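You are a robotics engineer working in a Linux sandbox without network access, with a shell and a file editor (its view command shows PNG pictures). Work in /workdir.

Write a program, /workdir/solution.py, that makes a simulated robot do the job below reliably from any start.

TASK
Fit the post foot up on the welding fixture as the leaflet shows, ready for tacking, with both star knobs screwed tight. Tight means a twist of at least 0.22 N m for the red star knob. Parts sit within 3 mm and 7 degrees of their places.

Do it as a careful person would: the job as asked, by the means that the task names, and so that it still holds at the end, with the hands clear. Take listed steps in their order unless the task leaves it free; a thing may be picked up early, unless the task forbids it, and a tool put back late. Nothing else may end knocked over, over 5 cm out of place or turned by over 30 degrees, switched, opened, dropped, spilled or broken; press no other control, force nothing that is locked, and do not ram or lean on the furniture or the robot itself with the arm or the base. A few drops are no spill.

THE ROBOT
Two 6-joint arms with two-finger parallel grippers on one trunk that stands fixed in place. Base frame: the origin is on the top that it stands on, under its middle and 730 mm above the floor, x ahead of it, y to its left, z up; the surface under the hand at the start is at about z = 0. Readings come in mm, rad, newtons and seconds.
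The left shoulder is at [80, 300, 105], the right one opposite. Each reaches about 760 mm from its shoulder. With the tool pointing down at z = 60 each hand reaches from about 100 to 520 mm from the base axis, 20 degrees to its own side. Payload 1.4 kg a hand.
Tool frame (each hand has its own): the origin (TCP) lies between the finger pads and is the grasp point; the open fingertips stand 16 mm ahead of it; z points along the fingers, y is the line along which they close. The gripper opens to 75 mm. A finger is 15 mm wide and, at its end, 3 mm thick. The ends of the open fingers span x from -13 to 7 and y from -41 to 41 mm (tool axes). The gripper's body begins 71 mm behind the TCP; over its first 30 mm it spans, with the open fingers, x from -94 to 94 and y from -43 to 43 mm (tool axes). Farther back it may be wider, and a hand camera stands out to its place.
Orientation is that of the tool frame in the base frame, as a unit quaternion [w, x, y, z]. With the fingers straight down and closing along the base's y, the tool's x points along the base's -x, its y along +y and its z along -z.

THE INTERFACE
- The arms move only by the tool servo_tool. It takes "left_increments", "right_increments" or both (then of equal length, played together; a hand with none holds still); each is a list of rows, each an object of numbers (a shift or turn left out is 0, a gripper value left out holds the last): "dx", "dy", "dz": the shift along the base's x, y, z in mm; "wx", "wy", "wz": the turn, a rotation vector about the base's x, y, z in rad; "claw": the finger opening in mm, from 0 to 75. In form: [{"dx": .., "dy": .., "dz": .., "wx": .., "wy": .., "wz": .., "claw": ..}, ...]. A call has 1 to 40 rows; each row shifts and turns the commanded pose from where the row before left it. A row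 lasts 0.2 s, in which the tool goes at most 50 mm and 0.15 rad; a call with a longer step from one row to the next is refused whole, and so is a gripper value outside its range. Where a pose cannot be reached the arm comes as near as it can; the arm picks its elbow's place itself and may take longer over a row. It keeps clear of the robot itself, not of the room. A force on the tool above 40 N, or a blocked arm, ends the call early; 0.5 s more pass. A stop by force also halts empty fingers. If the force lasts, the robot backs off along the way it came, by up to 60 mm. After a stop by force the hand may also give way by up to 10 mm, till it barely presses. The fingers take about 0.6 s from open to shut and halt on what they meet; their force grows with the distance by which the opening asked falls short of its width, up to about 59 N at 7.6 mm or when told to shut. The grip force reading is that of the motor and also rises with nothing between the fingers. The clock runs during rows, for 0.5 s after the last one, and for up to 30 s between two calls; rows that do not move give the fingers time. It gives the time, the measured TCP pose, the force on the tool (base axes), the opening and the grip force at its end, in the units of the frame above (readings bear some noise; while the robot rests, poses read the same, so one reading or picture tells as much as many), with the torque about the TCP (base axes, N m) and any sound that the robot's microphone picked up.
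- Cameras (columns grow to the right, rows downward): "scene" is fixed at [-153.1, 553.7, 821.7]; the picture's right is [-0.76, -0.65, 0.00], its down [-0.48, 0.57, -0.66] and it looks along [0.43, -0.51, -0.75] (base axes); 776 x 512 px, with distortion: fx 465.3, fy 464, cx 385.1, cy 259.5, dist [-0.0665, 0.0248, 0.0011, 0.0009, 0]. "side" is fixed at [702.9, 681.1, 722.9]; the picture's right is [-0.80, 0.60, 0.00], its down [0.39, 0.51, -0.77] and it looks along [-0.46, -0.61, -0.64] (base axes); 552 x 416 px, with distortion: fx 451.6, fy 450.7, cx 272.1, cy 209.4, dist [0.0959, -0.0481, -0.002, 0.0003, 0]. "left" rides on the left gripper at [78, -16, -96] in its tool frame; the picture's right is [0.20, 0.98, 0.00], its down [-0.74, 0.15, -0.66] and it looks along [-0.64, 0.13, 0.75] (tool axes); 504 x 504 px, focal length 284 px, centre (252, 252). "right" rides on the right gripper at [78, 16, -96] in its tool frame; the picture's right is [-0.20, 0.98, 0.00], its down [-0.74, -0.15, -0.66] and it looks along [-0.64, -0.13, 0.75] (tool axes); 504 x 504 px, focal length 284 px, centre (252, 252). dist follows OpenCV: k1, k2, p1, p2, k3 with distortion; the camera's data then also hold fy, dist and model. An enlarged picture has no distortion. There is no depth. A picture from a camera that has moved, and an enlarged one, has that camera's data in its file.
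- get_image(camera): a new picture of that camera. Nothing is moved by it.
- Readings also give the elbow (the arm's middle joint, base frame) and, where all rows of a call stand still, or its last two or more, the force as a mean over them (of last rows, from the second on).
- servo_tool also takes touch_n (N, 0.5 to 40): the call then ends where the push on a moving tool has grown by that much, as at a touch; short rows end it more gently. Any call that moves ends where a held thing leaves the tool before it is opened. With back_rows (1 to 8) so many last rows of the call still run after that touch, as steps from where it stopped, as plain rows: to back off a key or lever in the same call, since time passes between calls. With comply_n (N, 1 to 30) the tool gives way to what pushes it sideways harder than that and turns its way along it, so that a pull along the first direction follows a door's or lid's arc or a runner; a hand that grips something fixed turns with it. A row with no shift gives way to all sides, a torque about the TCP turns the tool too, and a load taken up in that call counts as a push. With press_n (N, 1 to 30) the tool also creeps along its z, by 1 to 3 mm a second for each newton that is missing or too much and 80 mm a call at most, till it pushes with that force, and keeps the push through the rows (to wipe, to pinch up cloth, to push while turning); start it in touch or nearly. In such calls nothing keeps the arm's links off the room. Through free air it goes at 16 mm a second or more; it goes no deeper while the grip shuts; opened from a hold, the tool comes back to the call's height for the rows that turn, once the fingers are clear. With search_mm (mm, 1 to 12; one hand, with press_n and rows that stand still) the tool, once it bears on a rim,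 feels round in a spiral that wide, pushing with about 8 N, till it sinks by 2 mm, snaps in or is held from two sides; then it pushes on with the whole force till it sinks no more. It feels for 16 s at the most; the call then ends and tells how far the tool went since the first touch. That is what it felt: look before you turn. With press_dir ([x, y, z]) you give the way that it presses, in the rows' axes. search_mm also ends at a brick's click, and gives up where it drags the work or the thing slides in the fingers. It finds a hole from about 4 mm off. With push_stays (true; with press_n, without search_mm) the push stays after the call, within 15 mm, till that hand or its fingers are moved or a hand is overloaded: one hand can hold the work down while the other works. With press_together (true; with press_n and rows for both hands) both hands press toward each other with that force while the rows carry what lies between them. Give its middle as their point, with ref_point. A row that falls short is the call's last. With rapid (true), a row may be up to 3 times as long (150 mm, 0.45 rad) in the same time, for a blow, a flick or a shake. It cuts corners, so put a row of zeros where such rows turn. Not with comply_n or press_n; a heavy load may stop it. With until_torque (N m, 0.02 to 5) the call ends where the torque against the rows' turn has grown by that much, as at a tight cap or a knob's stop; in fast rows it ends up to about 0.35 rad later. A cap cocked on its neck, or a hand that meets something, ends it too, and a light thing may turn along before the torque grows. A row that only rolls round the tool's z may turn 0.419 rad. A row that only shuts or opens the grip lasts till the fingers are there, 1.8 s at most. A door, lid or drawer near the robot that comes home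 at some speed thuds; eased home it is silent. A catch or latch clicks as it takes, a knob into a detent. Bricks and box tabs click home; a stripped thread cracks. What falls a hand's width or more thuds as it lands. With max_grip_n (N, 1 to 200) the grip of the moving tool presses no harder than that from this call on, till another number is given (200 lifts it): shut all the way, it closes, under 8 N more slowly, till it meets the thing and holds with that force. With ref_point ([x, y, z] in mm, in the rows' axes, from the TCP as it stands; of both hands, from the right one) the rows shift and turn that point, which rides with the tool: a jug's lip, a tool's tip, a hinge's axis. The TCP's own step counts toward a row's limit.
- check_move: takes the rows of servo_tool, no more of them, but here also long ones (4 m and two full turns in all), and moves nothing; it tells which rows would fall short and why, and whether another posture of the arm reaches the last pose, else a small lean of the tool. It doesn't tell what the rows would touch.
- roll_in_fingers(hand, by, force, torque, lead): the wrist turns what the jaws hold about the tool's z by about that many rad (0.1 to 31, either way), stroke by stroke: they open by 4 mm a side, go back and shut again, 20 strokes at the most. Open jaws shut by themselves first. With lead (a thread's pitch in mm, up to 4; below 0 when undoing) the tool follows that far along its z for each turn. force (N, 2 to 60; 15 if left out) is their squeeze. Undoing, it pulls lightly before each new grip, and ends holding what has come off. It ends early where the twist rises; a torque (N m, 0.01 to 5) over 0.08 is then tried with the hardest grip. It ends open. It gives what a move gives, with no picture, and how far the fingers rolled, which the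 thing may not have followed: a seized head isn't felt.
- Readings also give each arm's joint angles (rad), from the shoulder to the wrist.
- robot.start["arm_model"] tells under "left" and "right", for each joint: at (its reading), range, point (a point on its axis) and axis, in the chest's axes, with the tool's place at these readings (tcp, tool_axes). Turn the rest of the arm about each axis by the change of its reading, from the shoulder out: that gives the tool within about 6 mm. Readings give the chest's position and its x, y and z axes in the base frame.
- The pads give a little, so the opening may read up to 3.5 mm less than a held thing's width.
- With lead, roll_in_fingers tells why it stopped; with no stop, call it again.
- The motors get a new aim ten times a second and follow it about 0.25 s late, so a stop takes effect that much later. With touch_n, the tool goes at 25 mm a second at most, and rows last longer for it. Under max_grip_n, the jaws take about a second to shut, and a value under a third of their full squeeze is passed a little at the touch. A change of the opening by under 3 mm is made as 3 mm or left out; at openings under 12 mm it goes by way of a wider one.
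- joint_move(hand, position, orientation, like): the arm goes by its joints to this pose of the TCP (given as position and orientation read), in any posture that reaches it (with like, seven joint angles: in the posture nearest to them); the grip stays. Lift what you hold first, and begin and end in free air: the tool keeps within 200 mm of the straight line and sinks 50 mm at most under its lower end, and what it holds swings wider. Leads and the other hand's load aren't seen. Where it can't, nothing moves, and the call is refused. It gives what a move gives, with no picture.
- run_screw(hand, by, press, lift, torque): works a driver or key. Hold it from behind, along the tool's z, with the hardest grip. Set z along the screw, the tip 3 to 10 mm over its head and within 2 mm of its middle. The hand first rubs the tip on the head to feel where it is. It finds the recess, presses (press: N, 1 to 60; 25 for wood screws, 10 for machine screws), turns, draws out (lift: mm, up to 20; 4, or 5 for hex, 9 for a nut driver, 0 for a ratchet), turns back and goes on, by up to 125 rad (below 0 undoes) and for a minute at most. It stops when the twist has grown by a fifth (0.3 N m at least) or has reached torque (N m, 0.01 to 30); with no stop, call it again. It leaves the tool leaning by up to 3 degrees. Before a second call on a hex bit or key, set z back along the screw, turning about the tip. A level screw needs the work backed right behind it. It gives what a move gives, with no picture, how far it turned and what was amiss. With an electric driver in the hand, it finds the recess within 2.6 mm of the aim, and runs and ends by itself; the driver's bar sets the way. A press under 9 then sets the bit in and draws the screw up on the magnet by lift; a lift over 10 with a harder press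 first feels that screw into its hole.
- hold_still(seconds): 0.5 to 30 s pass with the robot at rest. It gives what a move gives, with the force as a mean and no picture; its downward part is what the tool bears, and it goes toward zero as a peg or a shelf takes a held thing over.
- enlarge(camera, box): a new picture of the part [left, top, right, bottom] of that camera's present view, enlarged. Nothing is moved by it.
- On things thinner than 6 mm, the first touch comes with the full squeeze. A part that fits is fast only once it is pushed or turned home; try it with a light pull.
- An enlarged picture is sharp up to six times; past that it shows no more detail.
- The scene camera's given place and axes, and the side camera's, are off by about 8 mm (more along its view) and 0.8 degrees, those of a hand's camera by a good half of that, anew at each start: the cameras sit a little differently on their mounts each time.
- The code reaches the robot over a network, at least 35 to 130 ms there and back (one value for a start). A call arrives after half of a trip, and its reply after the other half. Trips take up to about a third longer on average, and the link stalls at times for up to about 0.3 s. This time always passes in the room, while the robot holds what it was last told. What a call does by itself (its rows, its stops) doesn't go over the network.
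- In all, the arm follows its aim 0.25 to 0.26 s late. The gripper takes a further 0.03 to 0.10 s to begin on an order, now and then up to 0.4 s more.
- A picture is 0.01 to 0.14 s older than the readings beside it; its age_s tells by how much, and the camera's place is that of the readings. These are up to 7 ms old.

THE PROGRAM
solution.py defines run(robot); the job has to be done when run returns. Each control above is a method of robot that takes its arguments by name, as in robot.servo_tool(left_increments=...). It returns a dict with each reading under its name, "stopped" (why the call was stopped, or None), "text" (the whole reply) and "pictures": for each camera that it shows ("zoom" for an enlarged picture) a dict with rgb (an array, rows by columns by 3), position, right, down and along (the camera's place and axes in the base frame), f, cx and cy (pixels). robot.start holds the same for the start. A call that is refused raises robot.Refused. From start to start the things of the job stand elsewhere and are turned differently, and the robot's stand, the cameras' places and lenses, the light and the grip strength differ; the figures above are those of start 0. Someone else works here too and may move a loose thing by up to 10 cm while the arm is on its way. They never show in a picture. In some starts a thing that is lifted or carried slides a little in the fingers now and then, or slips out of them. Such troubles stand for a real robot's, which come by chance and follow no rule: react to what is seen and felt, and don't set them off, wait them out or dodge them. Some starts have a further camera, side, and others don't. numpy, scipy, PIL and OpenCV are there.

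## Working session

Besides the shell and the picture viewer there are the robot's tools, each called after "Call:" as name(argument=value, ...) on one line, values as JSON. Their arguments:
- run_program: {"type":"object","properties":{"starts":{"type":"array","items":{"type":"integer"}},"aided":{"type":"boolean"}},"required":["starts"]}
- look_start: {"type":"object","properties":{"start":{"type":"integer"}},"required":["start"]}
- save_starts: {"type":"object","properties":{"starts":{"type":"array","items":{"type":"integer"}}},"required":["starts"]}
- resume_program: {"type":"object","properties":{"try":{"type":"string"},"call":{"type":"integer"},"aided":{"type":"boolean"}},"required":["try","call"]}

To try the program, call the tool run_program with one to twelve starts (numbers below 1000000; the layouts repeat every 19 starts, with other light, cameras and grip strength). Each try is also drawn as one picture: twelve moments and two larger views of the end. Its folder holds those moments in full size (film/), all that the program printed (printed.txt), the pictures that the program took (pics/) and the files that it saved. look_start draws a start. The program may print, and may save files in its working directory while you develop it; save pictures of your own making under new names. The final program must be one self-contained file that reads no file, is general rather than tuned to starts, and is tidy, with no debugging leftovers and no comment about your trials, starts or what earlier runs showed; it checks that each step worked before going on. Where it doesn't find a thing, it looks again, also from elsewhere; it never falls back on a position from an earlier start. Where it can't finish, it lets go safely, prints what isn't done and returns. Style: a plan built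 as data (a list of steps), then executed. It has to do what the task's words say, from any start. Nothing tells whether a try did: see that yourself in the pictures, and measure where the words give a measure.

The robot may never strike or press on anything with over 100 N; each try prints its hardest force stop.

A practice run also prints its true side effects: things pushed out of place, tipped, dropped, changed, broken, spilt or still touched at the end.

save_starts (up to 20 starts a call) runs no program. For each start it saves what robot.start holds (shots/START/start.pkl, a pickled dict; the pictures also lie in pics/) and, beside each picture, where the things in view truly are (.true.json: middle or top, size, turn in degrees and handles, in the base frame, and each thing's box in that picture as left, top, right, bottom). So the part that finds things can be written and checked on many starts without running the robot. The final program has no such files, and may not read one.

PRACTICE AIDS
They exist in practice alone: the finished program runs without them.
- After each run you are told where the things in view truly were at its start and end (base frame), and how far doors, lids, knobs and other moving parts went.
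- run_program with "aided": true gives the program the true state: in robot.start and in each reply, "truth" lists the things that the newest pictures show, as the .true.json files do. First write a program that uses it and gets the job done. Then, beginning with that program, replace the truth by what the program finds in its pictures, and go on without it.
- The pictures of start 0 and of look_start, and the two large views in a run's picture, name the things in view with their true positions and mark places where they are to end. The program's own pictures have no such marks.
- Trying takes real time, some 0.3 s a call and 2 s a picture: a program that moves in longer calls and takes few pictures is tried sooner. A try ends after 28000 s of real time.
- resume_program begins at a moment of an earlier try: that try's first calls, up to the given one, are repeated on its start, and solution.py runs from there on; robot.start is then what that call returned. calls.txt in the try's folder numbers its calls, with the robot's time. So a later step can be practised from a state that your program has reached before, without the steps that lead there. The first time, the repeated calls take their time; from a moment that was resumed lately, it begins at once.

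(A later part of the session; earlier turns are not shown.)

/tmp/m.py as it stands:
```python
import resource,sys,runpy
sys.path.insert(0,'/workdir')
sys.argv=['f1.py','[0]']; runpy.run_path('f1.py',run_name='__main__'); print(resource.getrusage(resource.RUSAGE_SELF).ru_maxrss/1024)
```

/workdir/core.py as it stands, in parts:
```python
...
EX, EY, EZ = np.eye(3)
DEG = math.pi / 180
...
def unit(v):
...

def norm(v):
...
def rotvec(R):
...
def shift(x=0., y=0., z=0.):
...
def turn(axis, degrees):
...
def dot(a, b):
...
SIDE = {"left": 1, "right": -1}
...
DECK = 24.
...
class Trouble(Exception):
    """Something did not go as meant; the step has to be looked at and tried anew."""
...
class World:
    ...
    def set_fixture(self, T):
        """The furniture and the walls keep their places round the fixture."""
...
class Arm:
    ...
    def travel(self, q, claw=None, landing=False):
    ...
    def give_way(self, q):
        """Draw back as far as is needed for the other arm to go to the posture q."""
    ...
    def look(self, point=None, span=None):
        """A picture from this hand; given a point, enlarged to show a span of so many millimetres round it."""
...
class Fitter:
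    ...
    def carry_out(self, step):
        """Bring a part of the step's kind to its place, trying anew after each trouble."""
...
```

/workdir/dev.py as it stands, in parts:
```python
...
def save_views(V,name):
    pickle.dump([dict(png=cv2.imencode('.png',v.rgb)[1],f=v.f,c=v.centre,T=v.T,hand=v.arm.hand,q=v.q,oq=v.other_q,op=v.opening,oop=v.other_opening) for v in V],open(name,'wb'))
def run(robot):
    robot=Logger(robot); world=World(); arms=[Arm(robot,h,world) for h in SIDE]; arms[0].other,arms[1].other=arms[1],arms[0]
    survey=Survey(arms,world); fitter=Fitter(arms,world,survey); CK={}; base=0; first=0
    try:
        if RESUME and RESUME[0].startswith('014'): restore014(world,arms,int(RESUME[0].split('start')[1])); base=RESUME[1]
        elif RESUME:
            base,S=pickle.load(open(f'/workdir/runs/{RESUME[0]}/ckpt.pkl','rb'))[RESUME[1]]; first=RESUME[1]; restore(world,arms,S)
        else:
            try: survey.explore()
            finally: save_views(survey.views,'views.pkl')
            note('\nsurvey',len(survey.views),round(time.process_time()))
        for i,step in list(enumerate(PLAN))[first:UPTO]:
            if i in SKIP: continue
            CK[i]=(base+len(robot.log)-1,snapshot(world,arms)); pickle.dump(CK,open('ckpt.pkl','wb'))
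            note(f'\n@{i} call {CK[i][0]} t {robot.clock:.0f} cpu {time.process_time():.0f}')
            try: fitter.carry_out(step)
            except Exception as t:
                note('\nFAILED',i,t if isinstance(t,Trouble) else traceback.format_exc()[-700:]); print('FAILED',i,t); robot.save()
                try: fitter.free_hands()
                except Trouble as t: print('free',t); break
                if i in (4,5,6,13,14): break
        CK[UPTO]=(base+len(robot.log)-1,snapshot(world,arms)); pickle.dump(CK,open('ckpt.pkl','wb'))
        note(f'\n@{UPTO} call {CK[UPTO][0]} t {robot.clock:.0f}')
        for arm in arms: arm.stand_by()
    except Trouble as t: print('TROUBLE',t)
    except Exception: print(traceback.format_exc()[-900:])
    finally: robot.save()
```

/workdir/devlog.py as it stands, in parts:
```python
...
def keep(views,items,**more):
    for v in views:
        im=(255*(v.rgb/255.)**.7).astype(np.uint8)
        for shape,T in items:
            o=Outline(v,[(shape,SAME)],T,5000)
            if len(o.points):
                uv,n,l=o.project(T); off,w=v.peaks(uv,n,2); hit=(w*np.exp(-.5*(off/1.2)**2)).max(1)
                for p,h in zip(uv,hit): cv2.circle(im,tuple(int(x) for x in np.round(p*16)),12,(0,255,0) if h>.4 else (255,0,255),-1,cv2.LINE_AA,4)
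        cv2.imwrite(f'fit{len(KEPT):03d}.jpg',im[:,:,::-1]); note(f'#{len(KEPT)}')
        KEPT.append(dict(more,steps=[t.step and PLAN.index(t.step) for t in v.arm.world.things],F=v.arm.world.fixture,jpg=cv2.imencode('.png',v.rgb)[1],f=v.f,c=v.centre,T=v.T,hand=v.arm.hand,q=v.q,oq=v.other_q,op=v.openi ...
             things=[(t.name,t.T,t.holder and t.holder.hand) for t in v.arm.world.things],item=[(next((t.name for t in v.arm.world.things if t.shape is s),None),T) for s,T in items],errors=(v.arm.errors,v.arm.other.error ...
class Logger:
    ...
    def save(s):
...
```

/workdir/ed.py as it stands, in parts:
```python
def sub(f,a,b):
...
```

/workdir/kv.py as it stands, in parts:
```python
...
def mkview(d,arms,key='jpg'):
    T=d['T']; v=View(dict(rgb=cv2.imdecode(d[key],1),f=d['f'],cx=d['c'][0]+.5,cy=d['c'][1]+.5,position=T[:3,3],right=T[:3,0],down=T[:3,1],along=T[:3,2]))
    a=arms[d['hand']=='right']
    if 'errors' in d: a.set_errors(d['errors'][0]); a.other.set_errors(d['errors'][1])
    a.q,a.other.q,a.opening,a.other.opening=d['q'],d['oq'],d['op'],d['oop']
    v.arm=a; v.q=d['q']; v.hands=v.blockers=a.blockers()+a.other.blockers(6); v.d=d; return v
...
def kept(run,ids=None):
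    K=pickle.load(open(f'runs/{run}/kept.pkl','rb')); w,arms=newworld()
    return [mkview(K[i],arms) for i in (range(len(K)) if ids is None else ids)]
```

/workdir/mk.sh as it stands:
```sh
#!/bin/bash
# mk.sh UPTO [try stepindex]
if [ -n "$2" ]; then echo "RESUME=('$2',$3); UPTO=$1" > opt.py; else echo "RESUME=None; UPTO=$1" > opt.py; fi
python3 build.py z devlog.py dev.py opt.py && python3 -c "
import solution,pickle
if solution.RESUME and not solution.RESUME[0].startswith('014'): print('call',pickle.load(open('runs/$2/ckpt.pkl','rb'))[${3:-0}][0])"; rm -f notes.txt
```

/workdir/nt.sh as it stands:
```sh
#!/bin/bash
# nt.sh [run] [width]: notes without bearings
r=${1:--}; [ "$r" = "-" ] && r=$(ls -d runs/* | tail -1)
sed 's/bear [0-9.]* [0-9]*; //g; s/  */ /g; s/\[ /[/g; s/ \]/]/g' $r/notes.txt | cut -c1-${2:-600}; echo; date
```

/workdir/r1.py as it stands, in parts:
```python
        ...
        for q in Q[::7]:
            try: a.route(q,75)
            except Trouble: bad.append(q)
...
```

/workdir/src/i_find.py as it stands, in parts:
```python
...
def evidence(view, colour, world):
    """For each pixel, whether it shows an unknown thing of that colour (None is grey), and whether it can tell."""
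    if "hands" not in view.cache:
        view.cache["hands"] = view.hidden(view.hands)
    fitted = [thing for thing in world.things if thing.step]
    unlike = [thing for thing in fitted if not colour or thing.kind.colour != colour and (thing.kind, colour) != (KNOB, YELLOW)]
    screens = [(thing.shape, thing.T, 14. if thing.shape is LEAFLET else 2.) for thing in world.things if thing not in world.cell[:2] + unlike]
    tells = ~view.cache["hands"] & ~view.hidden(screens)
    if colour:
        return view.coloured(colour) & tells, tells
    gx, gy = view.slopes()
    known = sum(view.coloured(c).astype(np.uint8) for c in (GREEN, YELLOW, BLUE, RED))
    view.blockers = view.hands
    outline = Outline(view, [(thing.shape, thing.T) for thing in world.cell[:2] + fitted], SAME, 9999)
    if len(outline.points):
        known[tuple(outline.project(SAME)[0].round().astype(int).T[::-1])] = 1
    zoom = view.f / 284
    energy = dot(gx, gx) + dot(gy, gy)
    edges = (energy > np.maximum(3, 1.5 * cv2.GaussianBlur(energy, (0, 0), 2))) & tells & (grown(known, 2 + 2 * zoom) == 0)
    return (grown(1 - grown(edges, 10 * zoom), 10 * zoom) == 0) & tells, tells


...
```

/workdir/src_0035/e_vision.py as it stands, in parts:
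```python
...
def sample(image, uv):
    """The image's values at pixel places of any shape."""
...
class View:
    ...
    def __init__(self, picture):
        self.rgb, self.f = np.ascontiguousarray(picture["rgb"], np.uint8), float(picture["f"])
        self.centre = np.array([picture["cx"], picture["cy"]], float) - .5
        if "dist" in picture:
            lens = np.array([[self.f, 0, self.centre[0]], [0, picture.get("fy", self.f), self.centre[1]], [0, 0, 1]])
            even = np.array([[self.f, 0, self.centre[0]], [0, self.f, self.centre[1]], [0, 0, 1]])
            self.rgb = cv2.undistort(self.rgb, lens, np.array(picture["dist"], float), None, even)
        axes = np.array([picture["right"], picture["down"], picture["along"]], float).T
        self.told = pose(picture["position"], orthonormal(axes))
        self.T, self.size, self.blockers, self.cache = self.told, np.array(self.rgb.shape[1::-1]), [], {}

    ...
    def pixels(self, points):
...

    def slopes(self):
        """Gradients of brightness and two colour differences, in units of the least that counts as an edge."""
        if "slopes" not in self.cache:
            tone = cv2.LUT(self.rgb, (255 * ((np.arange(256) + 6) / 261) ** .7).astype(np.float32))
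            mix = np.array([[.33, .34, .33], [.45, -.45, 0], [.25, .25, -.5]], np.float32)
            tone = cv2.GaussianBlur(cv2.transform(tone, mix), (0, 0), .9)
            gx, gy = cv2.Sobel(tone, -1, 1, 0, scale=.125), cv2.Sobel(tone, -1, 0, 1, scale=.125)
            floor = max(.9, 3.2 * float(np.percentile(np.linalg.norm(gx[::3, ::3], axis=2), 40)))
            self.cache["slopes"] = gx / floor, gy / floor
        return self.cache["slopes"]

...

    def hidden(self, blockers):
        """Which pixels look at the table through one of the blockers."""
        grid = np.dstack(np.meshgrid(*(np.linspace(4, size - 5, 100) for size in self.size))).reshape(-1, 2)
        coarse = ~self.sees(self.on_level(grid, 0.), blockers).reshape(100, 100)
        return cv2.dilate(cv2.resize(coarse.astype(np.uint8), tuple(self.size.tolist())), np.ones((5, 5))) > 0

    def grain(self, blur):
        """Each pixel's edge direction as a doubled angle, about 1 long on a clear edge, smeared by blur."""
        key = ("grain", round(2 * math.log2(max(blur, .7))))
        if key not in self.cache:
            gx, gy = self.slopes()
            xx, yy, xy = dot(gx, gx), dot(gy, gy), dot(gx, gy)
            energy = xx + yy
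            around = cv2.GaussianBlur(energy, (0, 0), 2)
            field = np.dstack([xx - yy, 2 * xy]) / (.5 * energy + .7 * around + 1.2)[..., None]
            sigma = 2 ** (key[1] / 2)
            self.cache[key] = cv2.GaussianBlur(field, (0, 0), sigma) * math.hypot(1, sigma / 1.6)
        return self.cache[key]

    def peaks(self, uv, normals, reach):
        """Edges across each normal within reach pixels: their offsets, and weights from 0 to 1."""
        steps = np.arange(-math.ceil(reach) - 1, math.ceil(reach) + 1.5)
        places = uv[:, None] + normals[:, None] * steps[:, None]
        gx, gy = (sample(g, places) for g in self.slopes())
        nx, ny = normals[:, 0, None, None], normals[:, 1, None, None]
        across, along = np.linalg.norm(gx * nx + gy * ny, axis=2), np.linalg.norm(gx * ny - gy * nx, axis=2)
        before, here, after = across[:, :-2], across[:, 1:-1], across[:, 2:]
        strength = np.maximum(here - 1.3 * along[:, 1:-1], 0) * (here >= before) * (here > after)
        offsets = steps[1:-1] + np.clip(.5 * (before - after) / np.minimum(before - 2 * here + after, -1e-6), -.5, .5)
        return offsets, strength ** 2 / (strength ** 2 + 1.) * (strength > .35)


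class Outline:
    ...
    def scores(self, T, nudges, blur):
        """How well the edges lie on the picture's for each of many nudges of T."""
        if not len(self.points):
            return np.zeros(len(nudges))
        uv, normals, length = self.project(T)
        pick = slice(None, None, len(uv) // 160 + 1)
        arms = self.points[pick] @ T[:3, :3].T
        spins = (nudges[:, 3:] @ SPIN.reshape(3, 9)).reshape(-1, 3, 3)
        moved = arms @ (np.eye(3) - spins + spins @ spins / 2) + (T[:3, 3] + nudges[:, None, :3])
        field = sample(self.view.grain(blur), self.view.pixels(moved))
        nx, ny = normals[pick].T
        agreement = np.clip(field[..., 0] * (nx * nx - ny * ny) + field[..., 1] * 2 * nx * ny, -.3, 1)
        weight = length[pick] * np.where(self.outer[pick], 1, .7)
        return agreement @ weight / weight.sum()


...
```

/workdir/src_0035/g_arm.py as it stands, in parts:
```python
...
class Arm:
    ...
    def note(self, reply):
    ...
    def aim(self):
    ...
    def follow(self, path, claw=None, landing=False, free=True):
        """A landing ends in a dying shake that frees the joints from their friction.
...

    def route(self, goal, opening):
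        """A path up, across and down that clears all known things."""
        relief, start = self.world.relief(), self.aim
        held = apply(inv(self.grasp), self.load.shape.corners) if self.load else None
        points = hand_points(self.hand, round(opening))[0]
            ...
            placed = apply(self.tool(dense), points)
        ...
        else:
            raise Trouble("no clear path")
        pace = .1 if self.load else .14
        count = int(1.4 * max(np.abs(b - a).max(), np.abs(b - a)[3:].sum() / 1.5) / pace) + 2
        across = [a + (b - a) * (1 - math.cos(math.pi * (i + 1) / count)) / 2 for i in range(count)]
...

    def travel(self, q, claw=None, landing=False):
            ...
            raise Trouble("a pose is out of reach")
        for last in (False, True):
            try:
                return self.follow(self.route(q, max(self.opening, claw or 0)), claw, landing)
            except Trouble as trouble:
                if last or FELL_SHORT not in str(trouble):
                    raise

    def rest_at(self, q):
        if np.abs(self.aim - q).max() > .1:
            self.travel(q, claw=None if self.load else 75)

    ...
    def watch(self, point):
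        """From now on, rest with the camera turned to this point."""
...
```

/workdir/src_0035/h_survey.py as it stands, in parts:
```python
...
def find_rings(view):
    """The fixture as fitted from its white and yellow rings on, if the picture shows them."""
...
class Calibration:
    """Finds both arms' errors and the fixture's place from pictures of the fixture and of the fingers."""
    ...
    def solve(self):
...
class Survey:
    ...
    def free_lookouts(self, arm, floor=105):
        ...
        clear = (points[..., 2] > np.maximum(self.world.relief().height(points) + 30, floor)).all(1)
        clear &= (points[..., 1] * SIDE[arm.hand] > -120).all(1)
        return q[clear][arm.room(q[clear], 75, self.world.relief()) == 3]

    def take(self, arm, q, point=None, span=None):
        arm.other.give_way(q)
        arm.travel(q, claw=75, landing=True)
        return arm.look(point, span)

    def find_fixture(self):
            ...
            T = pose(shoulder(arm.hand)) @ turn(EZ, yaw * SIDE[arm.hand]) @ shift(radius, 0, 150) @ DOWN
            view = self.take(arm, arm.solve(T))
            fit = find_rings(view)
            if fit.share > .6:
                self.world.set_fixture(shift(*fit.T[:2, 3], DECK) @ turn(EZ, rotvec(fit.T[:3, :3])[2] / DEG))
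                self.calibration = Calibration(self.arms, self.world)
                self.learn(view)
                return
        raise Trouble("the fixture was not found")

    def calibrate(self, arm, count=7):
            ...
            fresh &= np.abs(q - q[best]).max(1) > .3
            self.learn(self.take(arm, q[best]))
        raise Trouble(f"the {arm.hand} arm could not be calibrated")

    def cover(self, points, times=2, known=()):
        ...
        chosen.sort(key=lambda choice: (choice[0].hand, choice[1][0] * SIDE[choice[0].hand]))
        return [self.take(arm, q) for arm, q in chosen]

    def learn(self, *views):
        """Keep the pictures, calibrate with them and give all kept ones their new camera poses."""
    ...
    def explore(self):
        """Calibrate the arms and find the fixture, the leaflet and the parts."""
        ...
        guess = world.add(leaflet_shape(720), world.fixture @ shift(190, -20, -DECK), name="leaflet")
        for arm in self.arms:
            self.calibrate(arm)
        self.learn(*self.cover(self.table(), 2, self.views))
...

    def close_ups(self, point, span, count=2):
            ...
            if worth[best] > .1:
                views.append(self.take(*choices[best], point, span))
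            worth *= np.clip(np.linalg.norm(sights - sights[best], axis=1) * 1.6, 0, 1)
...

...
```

```bash
cd /workdir && python3 - <<'E'
from ed import sub
f='src/e_vision.py'
s=open(f).read()
a=s.index("    def slopes(self):"); b=s.index("    def hidden(self, blockers):")
s=s[:a]+'''    @functools.lru_cache(8)
    def slopes(self):
        """Gradients of brightness and two colour differences, in units of the least that counts as an edge."""
        tone = cv2.LUT(self.rgb, (255 * ((np.arange(256) + 6) / 261) ** .7).astype(np.float32))
        mix = np.array([[.33, .34, .33], [.45, -.45, 0], [.25, .25, -.5]], np.float32)
        tone = cv2.GaussianBlur(cv2.transform(tone, mix), (0, 0), .9)
        gx, gy = cv2.Sobel(tone, -1, 1, 0, scale=.125), cv2.Sobel(tone, -1, 0, 1, scale=.125)
        floor = max(.9, 3.2 * float(np.percentile(np.linalg.norm(gx[::3, ::3], axis=2), 40)))
        return gx / floor, gy / floor

    @functools.lru_cache(8)
    def coloured(self, colour):
        """Which pixels have this colour."""
        logs = np.log(cv2.blur(self.rgb, (3, 3)).astype(np.float32) + 4)
        tint = logs[..., ::2] - logs[..., 1:2]
        tint -= np.median(tint[::5, ::5], axis=(0, 1)).clip(-.2, .2)
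        along = tint @ unit(colour).astype(np.float32)
        return (along > .42 * norm(colour)) & (along > .92 * np.linalg.norm(tint, axis=2))

'''+s[b:]
a=s.index("    def grain(self, blur):"); b=s.index("    def peaks(self")
s=s[:a]+'''    @functools.lru_cache(14)
    def grain(self, sigma):
        """Each pixel's edge direction as a doubled angle, about 1 long on a clear edge, smeared over sigma pixels."""
        gx, gy = self.slopes()
        xx, yy, xy = dot(gx, gx), dot(gy, gy), dot(gx, gy)
        energy = xx + yy
        around = cv2.GaussianBlur(energy, (0, 0), 2)
        field = np.dstack([xx - yy, 2 * xy]) / (.5 * energy + .7 * around + 1.2)[..., None]
        return cv2.GaussianBlur(field, (0, 0), sigma) * math.hypot(1, sigma / 1.6)

'''+s[b:]
s=s.replace("sample(self.view.grain(blur), self.view.pixels(moved))","sample(self.view.grain(2 ** (round(2 * math.log2(max(blur, .7))) / 2)), self.view.pixels(moved))")
s=s.replace("self.T, self.size, self.blockers, self.cache = self.told, np.array(self.rgb.shape[1::-1]), [], {}","self.T, self.size, self.blockers, self.bare = self.told, np.array(self.rgb.shape[1::-1]), [], None")
open(f,'w').write(s)
f='src/i_find.py'
sub(f,'''    if "hands" not in view.cache:
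        view.cache["hands"] = view.hidden(view.hands)
''','''    if view.bare is None:
        view.bare = ~view.hidden(view.hands)
''')
sub(f,'~view.cache["hands"] & ~view','view.bare & ~view')
f='src/h_survey.py'
sub(f,"clear &= (points[..., 1] * SIDE[arm.hand] > -120).all(1)","clear &= (points[..., 1] * SIDE[arm.hand] > -120).all(1) & (q[:, 0] * SIDE[arm.hand] > -80 * DEG)")
sub(f,'''        for arm in self.arms:
            arm.watch(''','''        self.views.clear()
        for arm in self.arms:
            arm.watch(''')
f='src/g_arm.py'
sub(f,'''    def route(self, goal, opening):
        """A path up, across and down that clears all known things."""
        relief, start = self.world.relief(), self.aim
''','''    def route(self, start, goal, opening):
        """A path up, across and down that clears all known things, if there is one."""
        relief = self.world.relief()
''')
sub(f,'''        else:
            raise Trouble("no clear path")
''','''        else:
            return None
''')
sub(f,'''        for last in (False, True):
            try:
                return self.follow(self.route(q, max(self.opening, claw or 0)), claw, landing)
''','''        for last in (False, True):
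            for stops in ([q], [self.home, q], [self.rest, q], [np.r_[self.aim[0], self.home[1:]], np.r_[q[0], self.home[1:]], q]):
                legs = [self.route(a, b, max(self.opening, claw or 0)) for a, b in zip([self.aim] + stops, stops)]
                if all(legs):
                    break
            else:
                raise Trouble(f"the {self.hand} arm has no clear path")
            try:
                return self.follow(sum(legs, []), claw, landing)
''')
sub('dev.py',"            try: survey.explore()\n            finally: save_views(survey.views,'views.pkl')\n","            survey.views=Keeper()\n            try: survey.explore()\n            finally: survey.views.clear()\n")
sub('dev.py',"def run(robot):","class Keeper(list):\n    def clear(s):\n        if s: save_views(s,'views.pkl'); note('\\nviews',len(s))\n        del s[:]\ndef run(robot):")
E
./mk.sh 19; python3 /tmp/m.py; sed -i 's/a.route(q,75)/a.follow=lambda *a:0; a.travel(q,75)/' r1.py; python3 r1.py
```

```text
0 leaflet 0.82 [214.19 -29.5  -20.31  -0.46   1.     2.74] [0.75, 0.69, 0.67, 0.67, 0.71, 0.61, 0.67, 0.6] 2.9
    knob , knob , strap , strap , post , post , pin , pin  MISSING ['socket pipe', 'rest bar', 'rest bar'] 52.1
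311.68359375
4 left [ 0.14 -0.43  1.91  1.34  0.01 -0.02] [242. 324. 187.] [3]
4 right [ 1.83 -0.48  1.94  1.44  0.01 -1.57] [  53. -101.  193.] [3]
14
left 139 0 []
right 82 0 []
12 left [-2.16 -0.92  1.71  1.44 -0.27 -0.1 ] [ 37. 194. 301.] [3]
12 right [-0.13 -0.43  1.89  1.34  0.02 -0.  ] [ 244. -326.  189.] [3]
14
left 139 0 []
right 101 0 []
14 left [ 0.14 -0.41  1.9   1.33  0.01 -0.01] [246. 325. 186.] [3]
14 right [ 1.83 -0.3   2.02  1.42  0.    1.57] [ -32. -124.  140.] [3]
14
left 139 0 []
right 59 0 []
```

```bash
cd /workdir && df -h . | tail -1; du -sh runs; python3 - <<'E'
from ed import sub
f='src/h_survey.py'
sub(f,'''    def take(self, arm, q, point=None, span=None):
        arm.other.give_way(q)
        arm.travel(q, claw=75, landing=True)
        return arm.look(point, span)
''','''    def take(self, choices, point=None, span=None):
        """Pictures from those of the chosen (arm, posture) pairs that can be got to."""
        views = []
        for arm, q in choices:
            try:
                arm.other.give_way(q)
                arm.travel(q, claw=75, landing=True)
                views.append(arm.look(point, span))
            except Trouble as trouble:
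                print(f"A picture was left out, for {trouble}.")
        return views
''')
sub(f,'''            view = self.take(arm, arm.solve(T))
            fit = find_rings(view)
            if fit.share > .6:
                self.world.set_fixture(shift(*fit.T[:2, 3], DECK) @ turn(EZ, rotvec(fit.T[:3, :3])[2] / DEG))
                self.calibration = Calibration(self.arms, self.world)
                self.learn(view)
                return
''','''            for view in self.take([(arm, arm.solve(T))]):
                fit = find_rings(view)
                if fit.share > .6:
                    self.world.set_fixture(shift(*fit.T[:2, 3], DECK) @ turn(EZ, rotvec(fit.T[:3, :3])[2] / DEG))
                    self.calibration = Calibration(self.arms, self.world)
                    self.learn(view)
                    return
''')
sub(f,"self.learn(self.take(arm, q[best]))","self.learn(*self.take([(arm, q[best])]))")
sub(f,"return [self.take(arm, q) for arm, q in chosen]","return self.take(chosen)")
sub(f,"views.append(self.take(*choices[best], point, span))","views += self.take([choices[best]], point, span)")
f='devlog.py'
sub(f,"jpg=cv2.imencode('.png',v.rgb)[1],","raw=cv2.imwrite(f'raw{len(KEPT):03d}.png',v.rgb),")
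sub('kv.py',"rgb=cv2.imdecode(d[key],1),","rgb=cv2.imdecode(d[key],1) if key in d else cv2.imread(d['file']),")
sub('kv.py',"return [mkview(K[i],arms)","return [mkview(dict(K[i],file=f'runs/{run}/raw{i:03d}.png'),arms)")
sub('dev.py',"            try: fitter.carry_out(step)","            try: fitter.carry_out(step); robot.save()")
E
./mk.sh 19
```

```text
/dev/vda        252G  2.9G   79G   4% /
1.4G	runs
```

Call:
run_program(starts=[1,2,3,4,5,7,8,9,11,15], aided=true)

```text
start 1: the program ran to its end; ended at 474 s after 121 calls; force stops 0; side effects: fit bar is still touched; picture: runs/034_start1/film.png
truly, at the start (base frame, mm): slotted sole plate middle [420.0, -320.0, 18.0], turned -90.0 degrees; crown plate middle [420.0, -460.0, 17.0], turned -90.0 degrees; socket pipe middle [449.0, -160.0, 43.0], turned -118.0 degrees; rest bar middle [147.0, 328.0, 14.0], turned 152.0 degrees; locating pin middle [181.0, -4.0, 24.0], turned -81.0 degrees; heel post middle [531.0, 271.0, 21.0], turned 177.0 degrees; clamp strap middle [427.0, 91.0, 8.0], turned 62.0 degrees; gusset plate middle [272.0, -479.0, 31.0], turned -90.0 degrees; cheek plate middle [272.0, -330.0, 40.0], turned -90.0 degrees; web plate middle [272.0, -408.0, 36.0], turned -90.0 degrees; rest bar middle [140.0, 105.0, 14.0], turned 32.0 degrees; locating pin middle [333.0, 117.0, 24.0], turned 31.0 degrees; heel post middle [478.0, 97.0, 21.0], turned 153.0 degrees; clamp strap middle [446.0, -45.0, 6.0], turned 114.0 degrees; gusset plate middle [328.0, -479.0, 31.0], turned -90.0 degrees; cheek plate middle [328.0, -330.0, 40.0], turned -90.0 degrees
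truly, at the end (base frame, mm): slotted sole plate middle [420.0, -320.0, 18.0], turned -90.0 degrees; crown plate middle [420.0, -460.0, 17.0], turned -90.0 degrees; socket pipe middle [449.0, -160.0, 43.0], turned -118.0 degrees; rest bar middle [145.0, 328.0, 30.0], turned 152.0 degrees; locating pin middle [181.0, -4.0, 24.0], turned -81.0 degrees; heel post middle [531.0, 271.0, 21.0], turned 177.0 degrees; clamp strap middle [427.0, 91.0, 8.0], turned 62.0 degrees; gusset plate middle [272.0, -479.0, 31.0], turned -90.0 degrees; cheek plate middle [272.0, -330.0, 40.0], turned -90.0 degrees; web plate middle [272.0, -408.0, 36.0], turned -90.0 degrees; rest bar middle [140.0, 105.0, 14.0], turned 32.0 degrees; locating pin middle [333.0, 117.0, 24.0], turned 31.0 degrees; heel post middle [478.0, 97.0, 21.0], turned 153.0 degrees; clamp strap middle [446.0, -45.0, 6.0], turned 114.0 degrees; gusset plate middle [328.0, -479.0, 31.0], turned -90.0 degrees; cheek plate middle [328.0, -330.0, 40.0], turned -90.0 degrees
FAILED 0 the left arm has no clear path
free the left arm has no clear path
TROUBLE the left arm has no clear path

start 2: the program ran to its end; ended at 1084 s after 319 calls; force stops 0; side effects: fit strap is still touched; picture: runs/034_start2/film.png
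truly, at the start (base frame, mm): slotted sole plate middle [420.0, -420.0, 18.0], turned -90.0 degrees; crown plate middle [424.0, -555.0, 17.0], turned -89.0 degrees; socket pipe middle [507.0, -164.0, 43.0], turned -97.0 degrees; rest bar middle [487.0, 96.0, 14.0], turned 41.0 degrees; locating pin middle [190.0, 242.0, 24.0], turned 152.0 degrees; heel post middle [427.0, 279.0, 21.0], turned 147.0 degrees; clamp strap middle [185.0, -3.0, 6.0], turned -30.0 degrees; gusset plate middle [272.0, -579.0, 31.0], turned -90.0 degrees; cheek plate middle [272.0, -430.0, 40.0], turned -90.0 degrees; web plate middle [272.0, -508.0, 36.0], turned -90.0 degrees; rest bar middle [140.0, -111.0, 14.0], turned 154.0 degrees; locating pin middle [398.0, 336.0, 24.0], turned -141.0 degrees; heel post middle [104.0, 40.0, 21.0], turned 171.0 degrees; clamp strap middle [136.0, 124.0, 6.0], turned -4.0 degrees; gusset plate middle [328.0, -579.0, 31.0], turned -90.0 degrees; cheek plate middle [328.0, -430.0, 40.0], turned -90.0 degrees
truly, at the end (base frame, mm): slotted sole plate middle [304.0, -165.0, 42.0], turned 90.0 degrees; crown plate middle [424.0, -555.0, 17.0], turned -89.0 degrees; socket pipe middle [507.0, -164.0, 43.0], turned -97.0 degrees; rest bar middle [305.0, -135.0, 25.0], turned 90.0 degrees; locating pin middle [305.0, -225.0, 35.0], turned -34.0 degrees; heel post middle [305.0, -45.0, 32.0], turned 56.0 degrees; clamp strap middle [185.0, -3.0, 6.0], turned -30.0 degrees; cheek plate middle [272.0, -430.0, 40.0], turned -90.0 degrees; web plate middle [272.0, -508.0, 36.0], turned -90.0 degrees; rest bar middle [305.0, -195.0, 25.0], turned 90.0 degrees; locating pin middle [305.0, -105.0, 35.0], turned 124.0 degrees; heel post middle [305.0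, -285.0, 32.0], turned 20.0 degrees; clamp strap middle [299.0, -376.0, 191.0], turned 80.0 degrees; gusset plate middle [328.0, -579.0, 31.0], turned -90.0 degrees; cheek plate middle [328.0, -430.0, 40.0], turned -90.0 degrees; web plate middle [328.0, -508.0, 36.0], turned -90.0 degrees
FAILED 7 the right arm was stopped: it fell short of its aim
free the right arm has no clear path

start 3: the program ran to its end; ended at 1328 s after 405 calls; force stops 0; side effects: fit base is still touched; picture: runs/034_start3/film.png
truly, at the start (base frame, mm): slotted sole plate middle [370.0, -70.0, 18.0], turned -90.0 degrees; crown plate middle [371.0, -208.0, 17.0], turned -86.0 degrees; socket pipe middle [348.0, 94.0, 43.0], turned -59.0 degrees; rest bar middle [428.0, 346.0, 14.0], turned -17.0 degrees; locating pin middle [83.0, 500.0, 24.0], turned 79.0 degrees; heel post middle [470.0, 588.0, 21.0], turned -78.0 degrees; clamp strap middle [332.0, 541.0, 8.0], turned -113.0 degrees; gusset plate middle [222.0, -229.0, 31.0], turned -90.0 degrees; cheek plate middle [222.0, -80.0, 40.0], turned -90.0 degrees; web plate middle [222.0, -158.0, 36.0], turned -90.0 degrees; rest bar middle [160.0, 554.0, 17.0], turned 81.0 degrees; locating pin middle [423.0, 564.0, 24.0], turned -130.0 degrees; heel post middle [412.0, 513.0, 21.0], turned -7.0 degrees; clamp strap middle [125.0, 408.0, 6.0], turned -22.0 degrees; gusset plate middle [278.0, -229.0, 31.0], turned -90.0 degrees; cheek plate middle [278.0, -80.0, 40.0], turned -90.0 degrees
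truly, at the end (base frame, mm): slotted sole plate middle [368.0, -68.0, 27.0], turned -90.0 degrees; crown plate middle [371.0, -208.0, 17.0], turned -86.0 degrees; socket pipe middle [348.0, 94.0, 43.0], turned -59.0 degrees; rest bar middle [255.0, 155.0, 25.0], turned 90.0 degrees; locating pin middle [255.0, 125.0, 35.0], turned -91.0 degrees; heel post middle [255.0, 305.0, 32.0], turned -145.0 degrees; clamp strap middle [332.0, 541.0, 8.0], turned -113.0 degrees; gusset plate middle [222.0, -229.0, 31.0], turned -90.0 degrees; cheek plate middle [222.0, -80.0, 40.0], turned -90.0 degrees; web plate middle [222.0, -158.0, 36.0], turned -90.0 degrees; rest bar middle [255.0, 215.0, 25.0], turned 90.0 degrees; locating pin middle [255.0, 245.0, 35.0], turned -115.0 degrees; heel post middle [255.0, 65.0, 32.0], turned -97.0 degrees; clamp strap middle [125.0, 408.0, 6.0], turned -22.0 degrees; gusset plate middle [278.0, -229.0, 31.0], turned -90.0 degrees; cheek plate middle [278.0, -80.0, 40.0], turned -90.0 degrees
FAILED 6 the left arm has no clear path
free the left arm has no clear path
TROUBLE the left arm has no clear path

start 4: the program ran to its end; ended at 2611 s after 796 calls; force stops 0; side effects: fit gusset is still touched; picture: runs/034_start4/film.png
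truly, at the start (base frame, mm): slotted sole plate middle [420.0, -170.0, 18.0], turned -90.0 degrees; crown plate middle [413.0, -310.0, 17.0], turned -88.0 degrees; socket pipe middle [466.0, 102.0, 43.0], turned -110.0 degrees; rest bar middle [551.0, 391.0, 14.0], turned 4.0 degrees; locating pin middle [499.0, 460.0, 24.0], turned -163.0 degrees; heel post middle [165.0, 341.0, 21.0], turned -16.0 degrees; clamp strap middle [167.0, 271.0, 6.0], turned -92.0 degrees; gusset plate middle [272.0, -329.0, 31.0], turned -90.0 degrees; cheek plate middle [272.0, -180.0, 40.0], turned -90.0 degrees; web plate middle [272.0, -258.0, 36.0], turned -90.0 degrees; rest bar middle [571.0, 318.0, 14.0], turned -88.0 degrees; locating pin middle [311.0, 600.0, 24.0], turned -142.0 degrees; heel post middle [226.0, 415.0, 21.0], turned -55.0 degrees; clamp strap middle [330.0, 298.0, 8.0], turned 19.0 degrees; gusset plate middle [328.0, -329.0, 31.0], turned -90.0 degrees; cheek plate middle [328.0, -180.0, 40.0], turned -90.0 degrees
truly, at the end (base frame, mm): slotted sole plate middle [305.0, 86.0, 42.0], turned -90.0 degrees; crown plate middle [413.0, -310.0, 17.0], turned -88.0 degrees; socket pipe middle [466.0, 102.0, 43.0], turned -110.0 degrees; rest bar middle [305.0, 115.0, 24.0], turned -90.0 degrees; locating pin middle [305.0, 25.0, 35.0], turned 101.0 degrees; heel post middle [305.0, -35.0, 32.0], turned 171.0 degrees; clamp strap middle [306.0, -14.0, 52.0], turned -90.0 degrees; gusset plate middle [272.0, -329.0, 31.0], turned -90.0 degrees; cheek plate middle [272.0, -180.0, 40.0], turned -90.0 degrees; web plate middle [272.0, -258.0, 36.0], turned -90.0 degrees; rest bar middle [305.0, 55.0, 25.0], turned -90.0 degrees; locating pin middle [305.0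, 145.0, 35.0], turned -78.0 degrees; heel post middle [305.0, 205.0, 32.0], turned -144.0 degrees; clamp strap middle [306.0, 184.0, 52.0], turned 91.0 degrees; gusset plate middle [246.0, -186.0, 245.0], turned -135.0 degrees; cheek plate middle [328.0, -180.0, 40.0], turned -90.0 degrees
FAILED 11 the left hand missed the gusset plate
free there is no room to put the gusset plate down

start 5: the program ran to its end; ended at 694 s after 197 calls; force stops 0; side effects: fit pin is still touched; picture: runs/034_start5/film.png
truly, at the start (base frame, mm): slotted sole plate middle [420.0, -420.0, 18.0], turned -90.0 degrees; crown plate middle [420.0, -560.0, 17.0], turned -90.0 degrees; socket pipe middle [473.0, -139.0, 43.0], turned -96.0 degrees; rest bar middle [381.0, 300.0, 14.0], turned 54.0 degrees; locating pin middle [96.0, 95.0, 24.0], turned -121.0 degrees; heel post middle [276.0, 325.0, 21.0], turned -127.0 degrees; clamp strap middle [421.0, 196.0, 10.0], turned -8.0 degrees; gusset plate middle [272.0, -579.0, 31.0], turned -90.0 degrees; cheek plate middle [272.0, -430.0, 40.0], turned -90.0 degrees; web plate middle [272.0, -508.0, 36.0], turned -90.0 degrees; rest bar middle [110.0, 26.0, 14.0], turned -116.0 degrees; locating pin middle [88.0, -106.0, 24.0], turned 78.0 degrees; heel post middle [443.0, -76.0, 21.0], turned 58.0 degrees; clamp strap middle [487.0, 6.0, 6.0], turned -78.0 degrees; gusset plate middle [328.0, -579.0, 31.0], turned -90.0 degrees; cheek plate middle [328.0, -430.0, 40.0], turned -90.0 degrees
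truly, at the end (base frame, mm): slotted sole plate middle [420.0, -420.0, 18.0], turned -90.0 degrees; crown plate middle [420.0, -560.0, 17.0], turned -90.0 degrees; socket pipe middle [473.0, -139.0, 43.0], turned -96.0 degrees; rest bar middle [305.0, -135.0, 25.0], turned -91.0 degrees; locating pin middle [96.0, 93.0, 39.0], turned -121.0 degrees; heel post middle [305.0, -45.0, 32.0], turned 145.0 degrees; clamp strap middle [421.0, 196.0, 10.0], turned -8.0 degrees; gusset plate middle [272.0, -579.0, 31.0], turned -90.0 degrees; cheek plate middle [272.0, -430.0, 40.0], turned -90.0 degrees; web plate middle [272.0, -508.0, 36.0], turned -90.0 degrees; rest bar middle [305.0, -195.0, 25.0], turned -90.0 degrees; locating pin middle [88.0, -106.0, 24.0], turned 78.0 degrees; heel post middle [305.0, -285.0, 32.0], turned -46.0 degrees; clamp strap middle [487.0, 6.0, 6.0], turned -78.0 degrees; gusset plate middle [328.0, -579.0, 31.0], turned -90.0 degrees; cheek plate middle [328.0, -430.0, 40.0], turned -90.0 degrees
FAILED 4 the right arm has no clear path
free the right arm has no clear path
TROUBLE the right arm has no clear path

start 7: the program ran to its end; ended at 1730 s after 630 calls; force stops 0; side effects: none; picture: runs/034_start7/film.png
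truly, at the start (base frame, mm): slotted sole plate middle [420.0, -220.0, 18.0], turned -90.0 degrees; crown plate middle [411.0, -356.0, 17.0], turned -90.0 degrees; socket pipe middle [472.0, 53.0, 43.0], turned -115.0 degrees; rest bar middle [371.0, 559.0, 14.0], turned 46.0 degrees; locating pin middle [298.0, 253.0, 31.0], turned -36.0 degrees; heel post middle [144.0, -10.0, 21.0], turned -118.0 degrees; clamp strap middle [473.0, 448.0, 6.0], turned 141.0 degrees; gusset plate middle [272.0, -379.0, 31.0], turned -90.0 degrees; cheek plate middle [272.0, -230.0, 40.0], turned -90.0 degrees; web plate middle [272.0, -308.0, 36.0], turned -90.0 degrees; rest bar middle [211.0, 334.0, 17.0], turned 68.0 degrees; locating pin middle [398.0, 492.0, 24.0], turned 17.0 degrees; heel post middle [213.0, 164.0, 21.0], turned -45.0 degrees; clamp strap middle [473.0, 128.0, 6.0], turned 112.0 degrees; gusset plate middle [328.0, -379.0, 31.0], turned -90.0 degrees; cheek plate middle [328.0, -230.0, 40.0], turned -90.0 degrees
truly, at the end (base frame, mm): slotted sole plate middle [305.0, 36.0, 42.0], turned -90.0 degrees; crown plate middle [304.0, 35.0, 99.0], turned -90.0 degrees; socket pipe middle [304.0, 35.0, 88.0], turned -129.0 degrees; rest bar middle [305.0, 65.0, 24.0], turned -90.0 degrees; locating pin middle [305.0, -25.0, 35.0], turned -17.0 degrees; heel post middle [305.0, -85.0, 32.0], turned -102.0 degrees; clamp strap middle [306.0, 133.0, 52.0], turned 91.0 degrees; gusset plate middle [306.0, 2.0, 58.0], turned -90.0 degrees; cheek plate middle [290.0, 36.0, 67.0], turned -90.0 degrees; web plate middle [305.0, 19.0, 75.0], turned 0.0 degrees; rest bar middle [305.0, 5.0, 25.0], turned 90.0 degrees; locating pin middle [305.0, 95.0, 35.0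], turned -26.0 degrees; heel post middle [305.0, 155.0, 32.0], turned -133.0 degrees; clamp strap middle [306.0, -63.0, 52.0], turned -90.0 degrees; gusset plate middle [305.0, 70.0, 58.0], turned 89.0 degrees; cheek plate middle [320.0, 36.0, 67.0], turned -90.0 degrees

start 8: the program ran to its end; ended at 2155 s after 753 calls; force stops 1, the hardest at 40 N; side effects: none; picture: runs/034_start8/film.png
truly, at the start (base frame, mm): slotted sole plate middle [420.0, -320.0, 18.0], turned -90.0 degrees; crown plate middle [424.0, -459.0, 17.0], turned -93.0 degrees; socket pipe middle [450.0, -173.0, 43.0], turned -60.0 degrees; rest bar middle [445.0, 142.0, 8.0], turned 178.0 degrees; locating pin middle [194.0, 235.0, 24.0], turned 173.0 degrees; heel post middle [104.0, 112.0, 21.0], turned 152.0 degrees; clamp strap middle [470.0, 323.0, 6.0], turned -33.0 degrees; gusset plate middle [272.0, -479.0, 31.0], turned -90.0 degrees; cheek plate middle [272.0, -330.0, 40.0], turned -90.0 degrees; web plate middle [272.0, -408.0, 36.0], turned -90.0 degrees; rest bar middle [556.0, 270.0, 14.0], turned 169.0 degrees; locating pin middle [387.0, 190.0, 24.0], turned -131.0 degrees; heel post middle [394.0, 408.0, 21.0], turned 21.0 degrees; clamp strap middle [490.0, 46.0, 6.0], turned 98.0 degrees; gusset plate middle [328.0, -479.0, 31.0], turned -90.0 degrees; cheek plate middle [328.0, -330.0, 40.0], turned -90.0 degrees
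truly, at the end (base frame, mm): slotted sole plate middle [305.0, -64.0, 42.0], turned -90.0 degrees; crown plate middle [304.0, -64.0, 99.0], turned 90.0 degrees; socket pipe middle [304.0, -63.0, 88.0], turned -44.0 degrees; rest bar middle [305.0, -95.0, 25.0], turned -90.0 degrees; locating pin middle [305.0, -5.0, 35.0], turned 78.0 degrees; heel post middle [305.0, -185.0, 32.0], turned 150.0 degrees; clamp strap middle [306.0, 34.0, 52.0], turned 89.0 degrees; gusset plate middle [305.0, -99.0, 59.0], turned -90.0 degrees; cheek plate middle [290.0, -64.0, 67.0], turned 90.0 degrees; web plate middle [305.0, -81.0, 75.0], turned 0.0 degrees; rest bar middle [305.0, -35.0, 24.0], turned 90.0 degrees; locating pin middle [305.0, -125.0, 35.0], turned -168.0 degrees; heel post middle [305.0, 55.0, 32.0], turned -84.0 degrees; clamp strap middle [306.0, -163.0, 52.0], turned -91.0 degrees; gusset plate middle [306.0, -30.0, 58.0], turned 90.0 degrees; cheek plate middle [320.0, -64.0, 67.0], turned 90.0 degrees

start 9: the program ran to its end; ended at 2198 s after 753 calls; force stops 0; side effects: none; picture: runs/034_start9/film.png
truly, at the start (base frame, mm): slotted sole plate middle [420.0, -420.0, 18.0], turned -90.0 degrees; crown plate middle [416.0, -566.0, 17.0], turned -93.0 degrees; socket pipe middle [476.0, -223.0, 43.0], turned -104.0 degrees; rest bar middle [389.0, 154.0, 15.0], turned 175.0 degrees; locating pin middle [460.0, 336.0, 24.0], turned 98.0 degrees; heel post middle [111.0, -178.0, 21.0], turned -157.0 degrees; clamp strap middle [488.0, 76.0, 6.0], turned -13.0 degrees; gusset plate middle [272.0, -579.0, 31.0], turned -90.0 degrees; cheek plate middle [272.0, -430.0, 40.0], turned -90.0 degrees; web plate middle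 [272.0, -508.0, 36.0], turned -90.0 degrees; rest bar middle [187.0, 50.0, 14.0], turned -102.0 degrees; locating pin middle [112.0, 107.0, 24.0], turned -87.0 degrees; heel post middle [433.0, -160.0, 21.0], turned 141.0 degrees; clamp strap middle [454.0, 201.0, 6.0], turned -63.0 degrees; gusset plate middle [328.0, -579.0, 31.0], turned -90.0 degrees; cheek plate middle [328.0, -430.0, 40.0], turned -90.0 degrees
truly, at the end (base frame, mm): slotted sole plate middle [305.0, -164.0, 42.0], turned 90.0 degrees; crown plate middle [304.0, -165.0, 99.0], turned 90.0 degrees; socket pipe middle [304.0, -165.0, 88.0], turned -90.0 degrees; rest bar middle [305.0, -135.0, 24.0], turned -90.0 degrees; locating pin middle [305.0, -105.0, 35.0], turned 11.0 degrees; heel post middle [305.0, -285.0, 32.0], turned -39.0 degrees; clamp strap middle [306.0, -265.0, 52.0], turned -91.0 degrees; gusset plate middle [305.0, -198.0, 58.0], turned -90.0 degrees; cheek plate middle [290.0, -164.0, 67.0], turned 90.0 degrees; web plate middle [304.0, -181.0, 75.0], turned 0.0 degrees; rest bar middle [305.0, -195.0, 25.0], turned 90.0 degrees; locating pin middle [305.0, -225.0, 35.0], turned 169.0 degrees; heel post middle [305.0, -45.0, 32.0], turned -177.0 degrees; clamp strap middle [305.0, -65.0, 52.0], turned 91.0 degrees; gusset plate middle [305.0, -130.0, 58.0], turned 90.0 degrees; cheek plate middle [320.0, -164.0, 67.0], turned 90.0 degrees

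start 11: the program ran to its end; ended at 902 s after 243 calls; force stops 0; side effects: fit bar is still touched; picture: runs/034_start11/film.png
truly, at the start (base frame, mm): slotted sole plate middle [420.0, -420.0, 18.0], turned -90.0 degrees; crown plate middle [420.0, -560.0, 17.0], turned -90.0 degrees; socket pipe middle [513.0, -156.0, 43.0], turned -84.0 degrees; rest bar middle [124.0, 139.0, 14.0], turned -145.0 degrees; locating pin middle [404.0, 281.0, 10.0], turned 81.0 degrees; heel post middle [442.0, -35.0, 21.0], turned 136.0 degrees; clamp strap middle [153.0, 322.0, 6.0], turned -76.0 degrees; gusset plate middle [272.0, -579.0, 31.0], turned -90.0 degrees; cheek plate middle [272.0, -430.0, 40.0], turned -90.0 degrees; web plate middle [272.0, -508.0, 36.0], turned -90.0 degrees; rest bar middle [511.0, 205.0, 14.0], turned 121.0 degrees; locating pin middle [500.0, -91.0, 24.0], turned 180.0 degrees; heel post middle [186.0, 32.0, 21.0], turned -82.0 degrees; clamp strap middle [145.0, -31.0, 6.0], turned 65.0 degrees; gusset plate middle [328.0, -579.0, 31.0], turned -90.0 degrees; cheek plate middle [328.0, -430.0, 40.0], turned -90.0 degrees
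truly, at the end (base frame, mm): slotted sole plate middle [420.0, -420.0, 18.0], turned -90.0 degrees; crown plate middle [420.0, -560.0, 17.0], turned -90.0 degrees; socket pipe middle [513.0, -156.0, 43.0], turned -84.0 degrees; rest bar middle [123.0, 135.0, 27.0], turned -146.0 degrees; locating pin middle [404.0, 281.0, 10.0], turned 81.0 degrees; heel post middle [442.0, -35.0, 21.0], turned 136.0 degrees; clamp strap middle [153.0, 322.0, 6.0], turned -76.0 degrees; cheek plate middle [272.0, -430.0, 40.0], turned -90.0 degrees; web plate middle [272.0, -508.0, 36.0], turned -90.0 degrees; rest bar middle [305.0, -135.0, 25.0], turned 90.0 degrees; locating pin middle [500.0, -91.0, 24.0], turned 180.0 degrees; heel post middle [186.0, 32.0, 21.0], turned -82.0 degrees; clamp strap middle [145.0, -31.0, 6.0], turned 65.0 degrees; gusset plate middle [328.0, -579.0, 31.0], turned -90.0 degrees; cheek plate middle [328.0, -430.0, 40.0], turned -90.0 degrees; web plate middle [328.0, -508.0, 36.0], turned -90.0 degrees
FAILED 1 the left arm was stopped: it fell short of its aim
free the right arm was stopped: it fell short of its aim
TROUBLE the left arm was stopped: it fell short of its aim

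start 15: the program ran to its end; ended at 862 s after 247 calls; force stops 0; side effects: fit heel is still touched; picture: runs/034_start15/film.png
truly, at the start (base frame, mm): slotted sole plate middle [420.0, -220.0, 18.0], turned -90.0 degrees; crown plate middle [420.0, -360.0, 17.0], turned -90.0 degrees; socket pipe middle [430.0, -24.0, 43.0], turned -68.0 degrees; rest bar middle [363.0, 529.0, 14.0], turned -174.0 degrees; locating pin middle [167.0, 5.0, 24.0], turned 127.0 degrees; heel post middle [215.0, 126.0, 21.0], turned -56.0 degrees; clamp strap middle [468.0, 278.0, 6.0], turned 112.0 degrees; gusset plate middle [272.0, -379.0, 31.0], turned -90.0 degrees; cheek plate middle [272.0, -230.0, 40.0], turned -90.0 degrees; web plate middle [272.0, -308.0, 36.0], turned -90.0 degrees; rest bar middle [263.0, 215.0, 16.0], turned -91.0 degrees; locating pin middle [227.0, 244.0, 10.0], turned -63.0 degrees; heel post middle [456.0, 233.0, 10.0], turned 113.0 degrees; clamp strap middle [510.0, 454.0, 6.0], turned 11.0 degrees; gusset plate middle [328.0, -379.0, 31.0], turned -90.0 degrees; cheek plate middle [328.0, -230.0, 40.0], turned -90.0 degrees
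truly, at the end (base frame, mm): slotted sole plate middle [420.0, -220.0, 18.0], turned -90.0 degrees; crown plate middle [420.0, -360.0, 17.0], turned -90.0 degrees; socket pipe middle [430.0, -24.0, 43.0], turned -68.0 degrees; rest bar middle [305.0, 65.0, 25.0], turned 90.0 degrees; locating pin middle [167.0, 5.0, 24.0], turned 127.0 degrees; heel post middle [215.0, 126.0, 21.0], turned -56.0 degrees; clamp strap middle [468.0, 278.0, 6.0], turned 112.0 degrees; gusset plate middle [272.0, -379.0, 31.0], turned -90.0 degrees; cheek plate middle [272.0, -230.0, 40.0], turned -90.0 degrees; web plate middle [272.0, -308.0, 36.0], turned -90.0 degrees; rest bar middle [305.0, 5.0, 25.0], turned -90.0 degrees; locating pin middle [227.0, 244.0, 10.0], turned -63.0 degrees; heel post middle [303.0, 155.0, 71.0], turned 11.0 degrees; clamp strap middle [510.0, 454.0, 6.0], turned 11.0 degrees; gusset plate middle [328.0, -379.0, 31.0], turned -90.0 degrees; cheek plate middle [328.0, -230.0, 40.0], turned -90.0 degrees
FAILED 2 the right arm was stopped: it fell short of its aim
free the right arm was stopped: it fell short of its aim
TROUBLE the right arm was stopped: it fell short of its aim
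```

```bash
cd /workdir; cp -r src src_034; for s in 1 3 5; do echo "== $s"; ./nt.sh runs/034_start$s 420 | tail -n +2 | tail -14; done
```

```text
== 1
TROUBLE the left arm has no clear path; 
TROUBLE the left arm has no clear path; 
seat rest bar left 0.4; 
TROUBLE the left arm has no clear path; 
TROUBLE the left arm has no clear path; 
seat rest bar left 0.4; 
TROUBLE the left arm has no clear path; 
TROUBLE the left arm has no clear path; 
seat rest bar left 0.4; 
TROUBLE the left arm has no clear path; 
FAILED 0 the left arm has no clear path; 
@19 call 121 t 474; 

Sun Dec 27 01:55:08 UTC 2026
== 3
TROUBLE the left arm has no clear path; 
TROUBLE the left arm has no clear path; 
seat sole plate left 0.2; 
TROUBLE the left arm has no clear path; 
TROUBLE the left arm has no clear path; 
seat sole plate left 0.2; 
TROUBLE the left arm has no clear path; 
TROUBLE the left arm has no clear path; 
seat sole plate left 0.2; 
TROUBLE the left arm has no clear path; 
FAILED 6 the left arm has no clear path; 
@19 call 405 t 1328; 

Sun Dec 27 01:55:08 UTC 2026
== 5
TROUBLE the right arm has no clear path; 
TROUBLE the right arm has no clear path; 
seat locating pin right 0.2; 
TROUBLE the right arm has no clear path; 
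TROUBLE the right arm has no clear path; 
seat locating pin right 0.2; 
TROUBLE the right arm has no clear path; 
TROUBLE the right arm has no clear path; 
seat locating pin right 0.2; 
TROUBLE the right arm has no clear path; 
FAILED 4 the right arm has no clear path; 
@19 call 197 t 694; 

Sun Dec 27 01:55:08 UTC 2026
```

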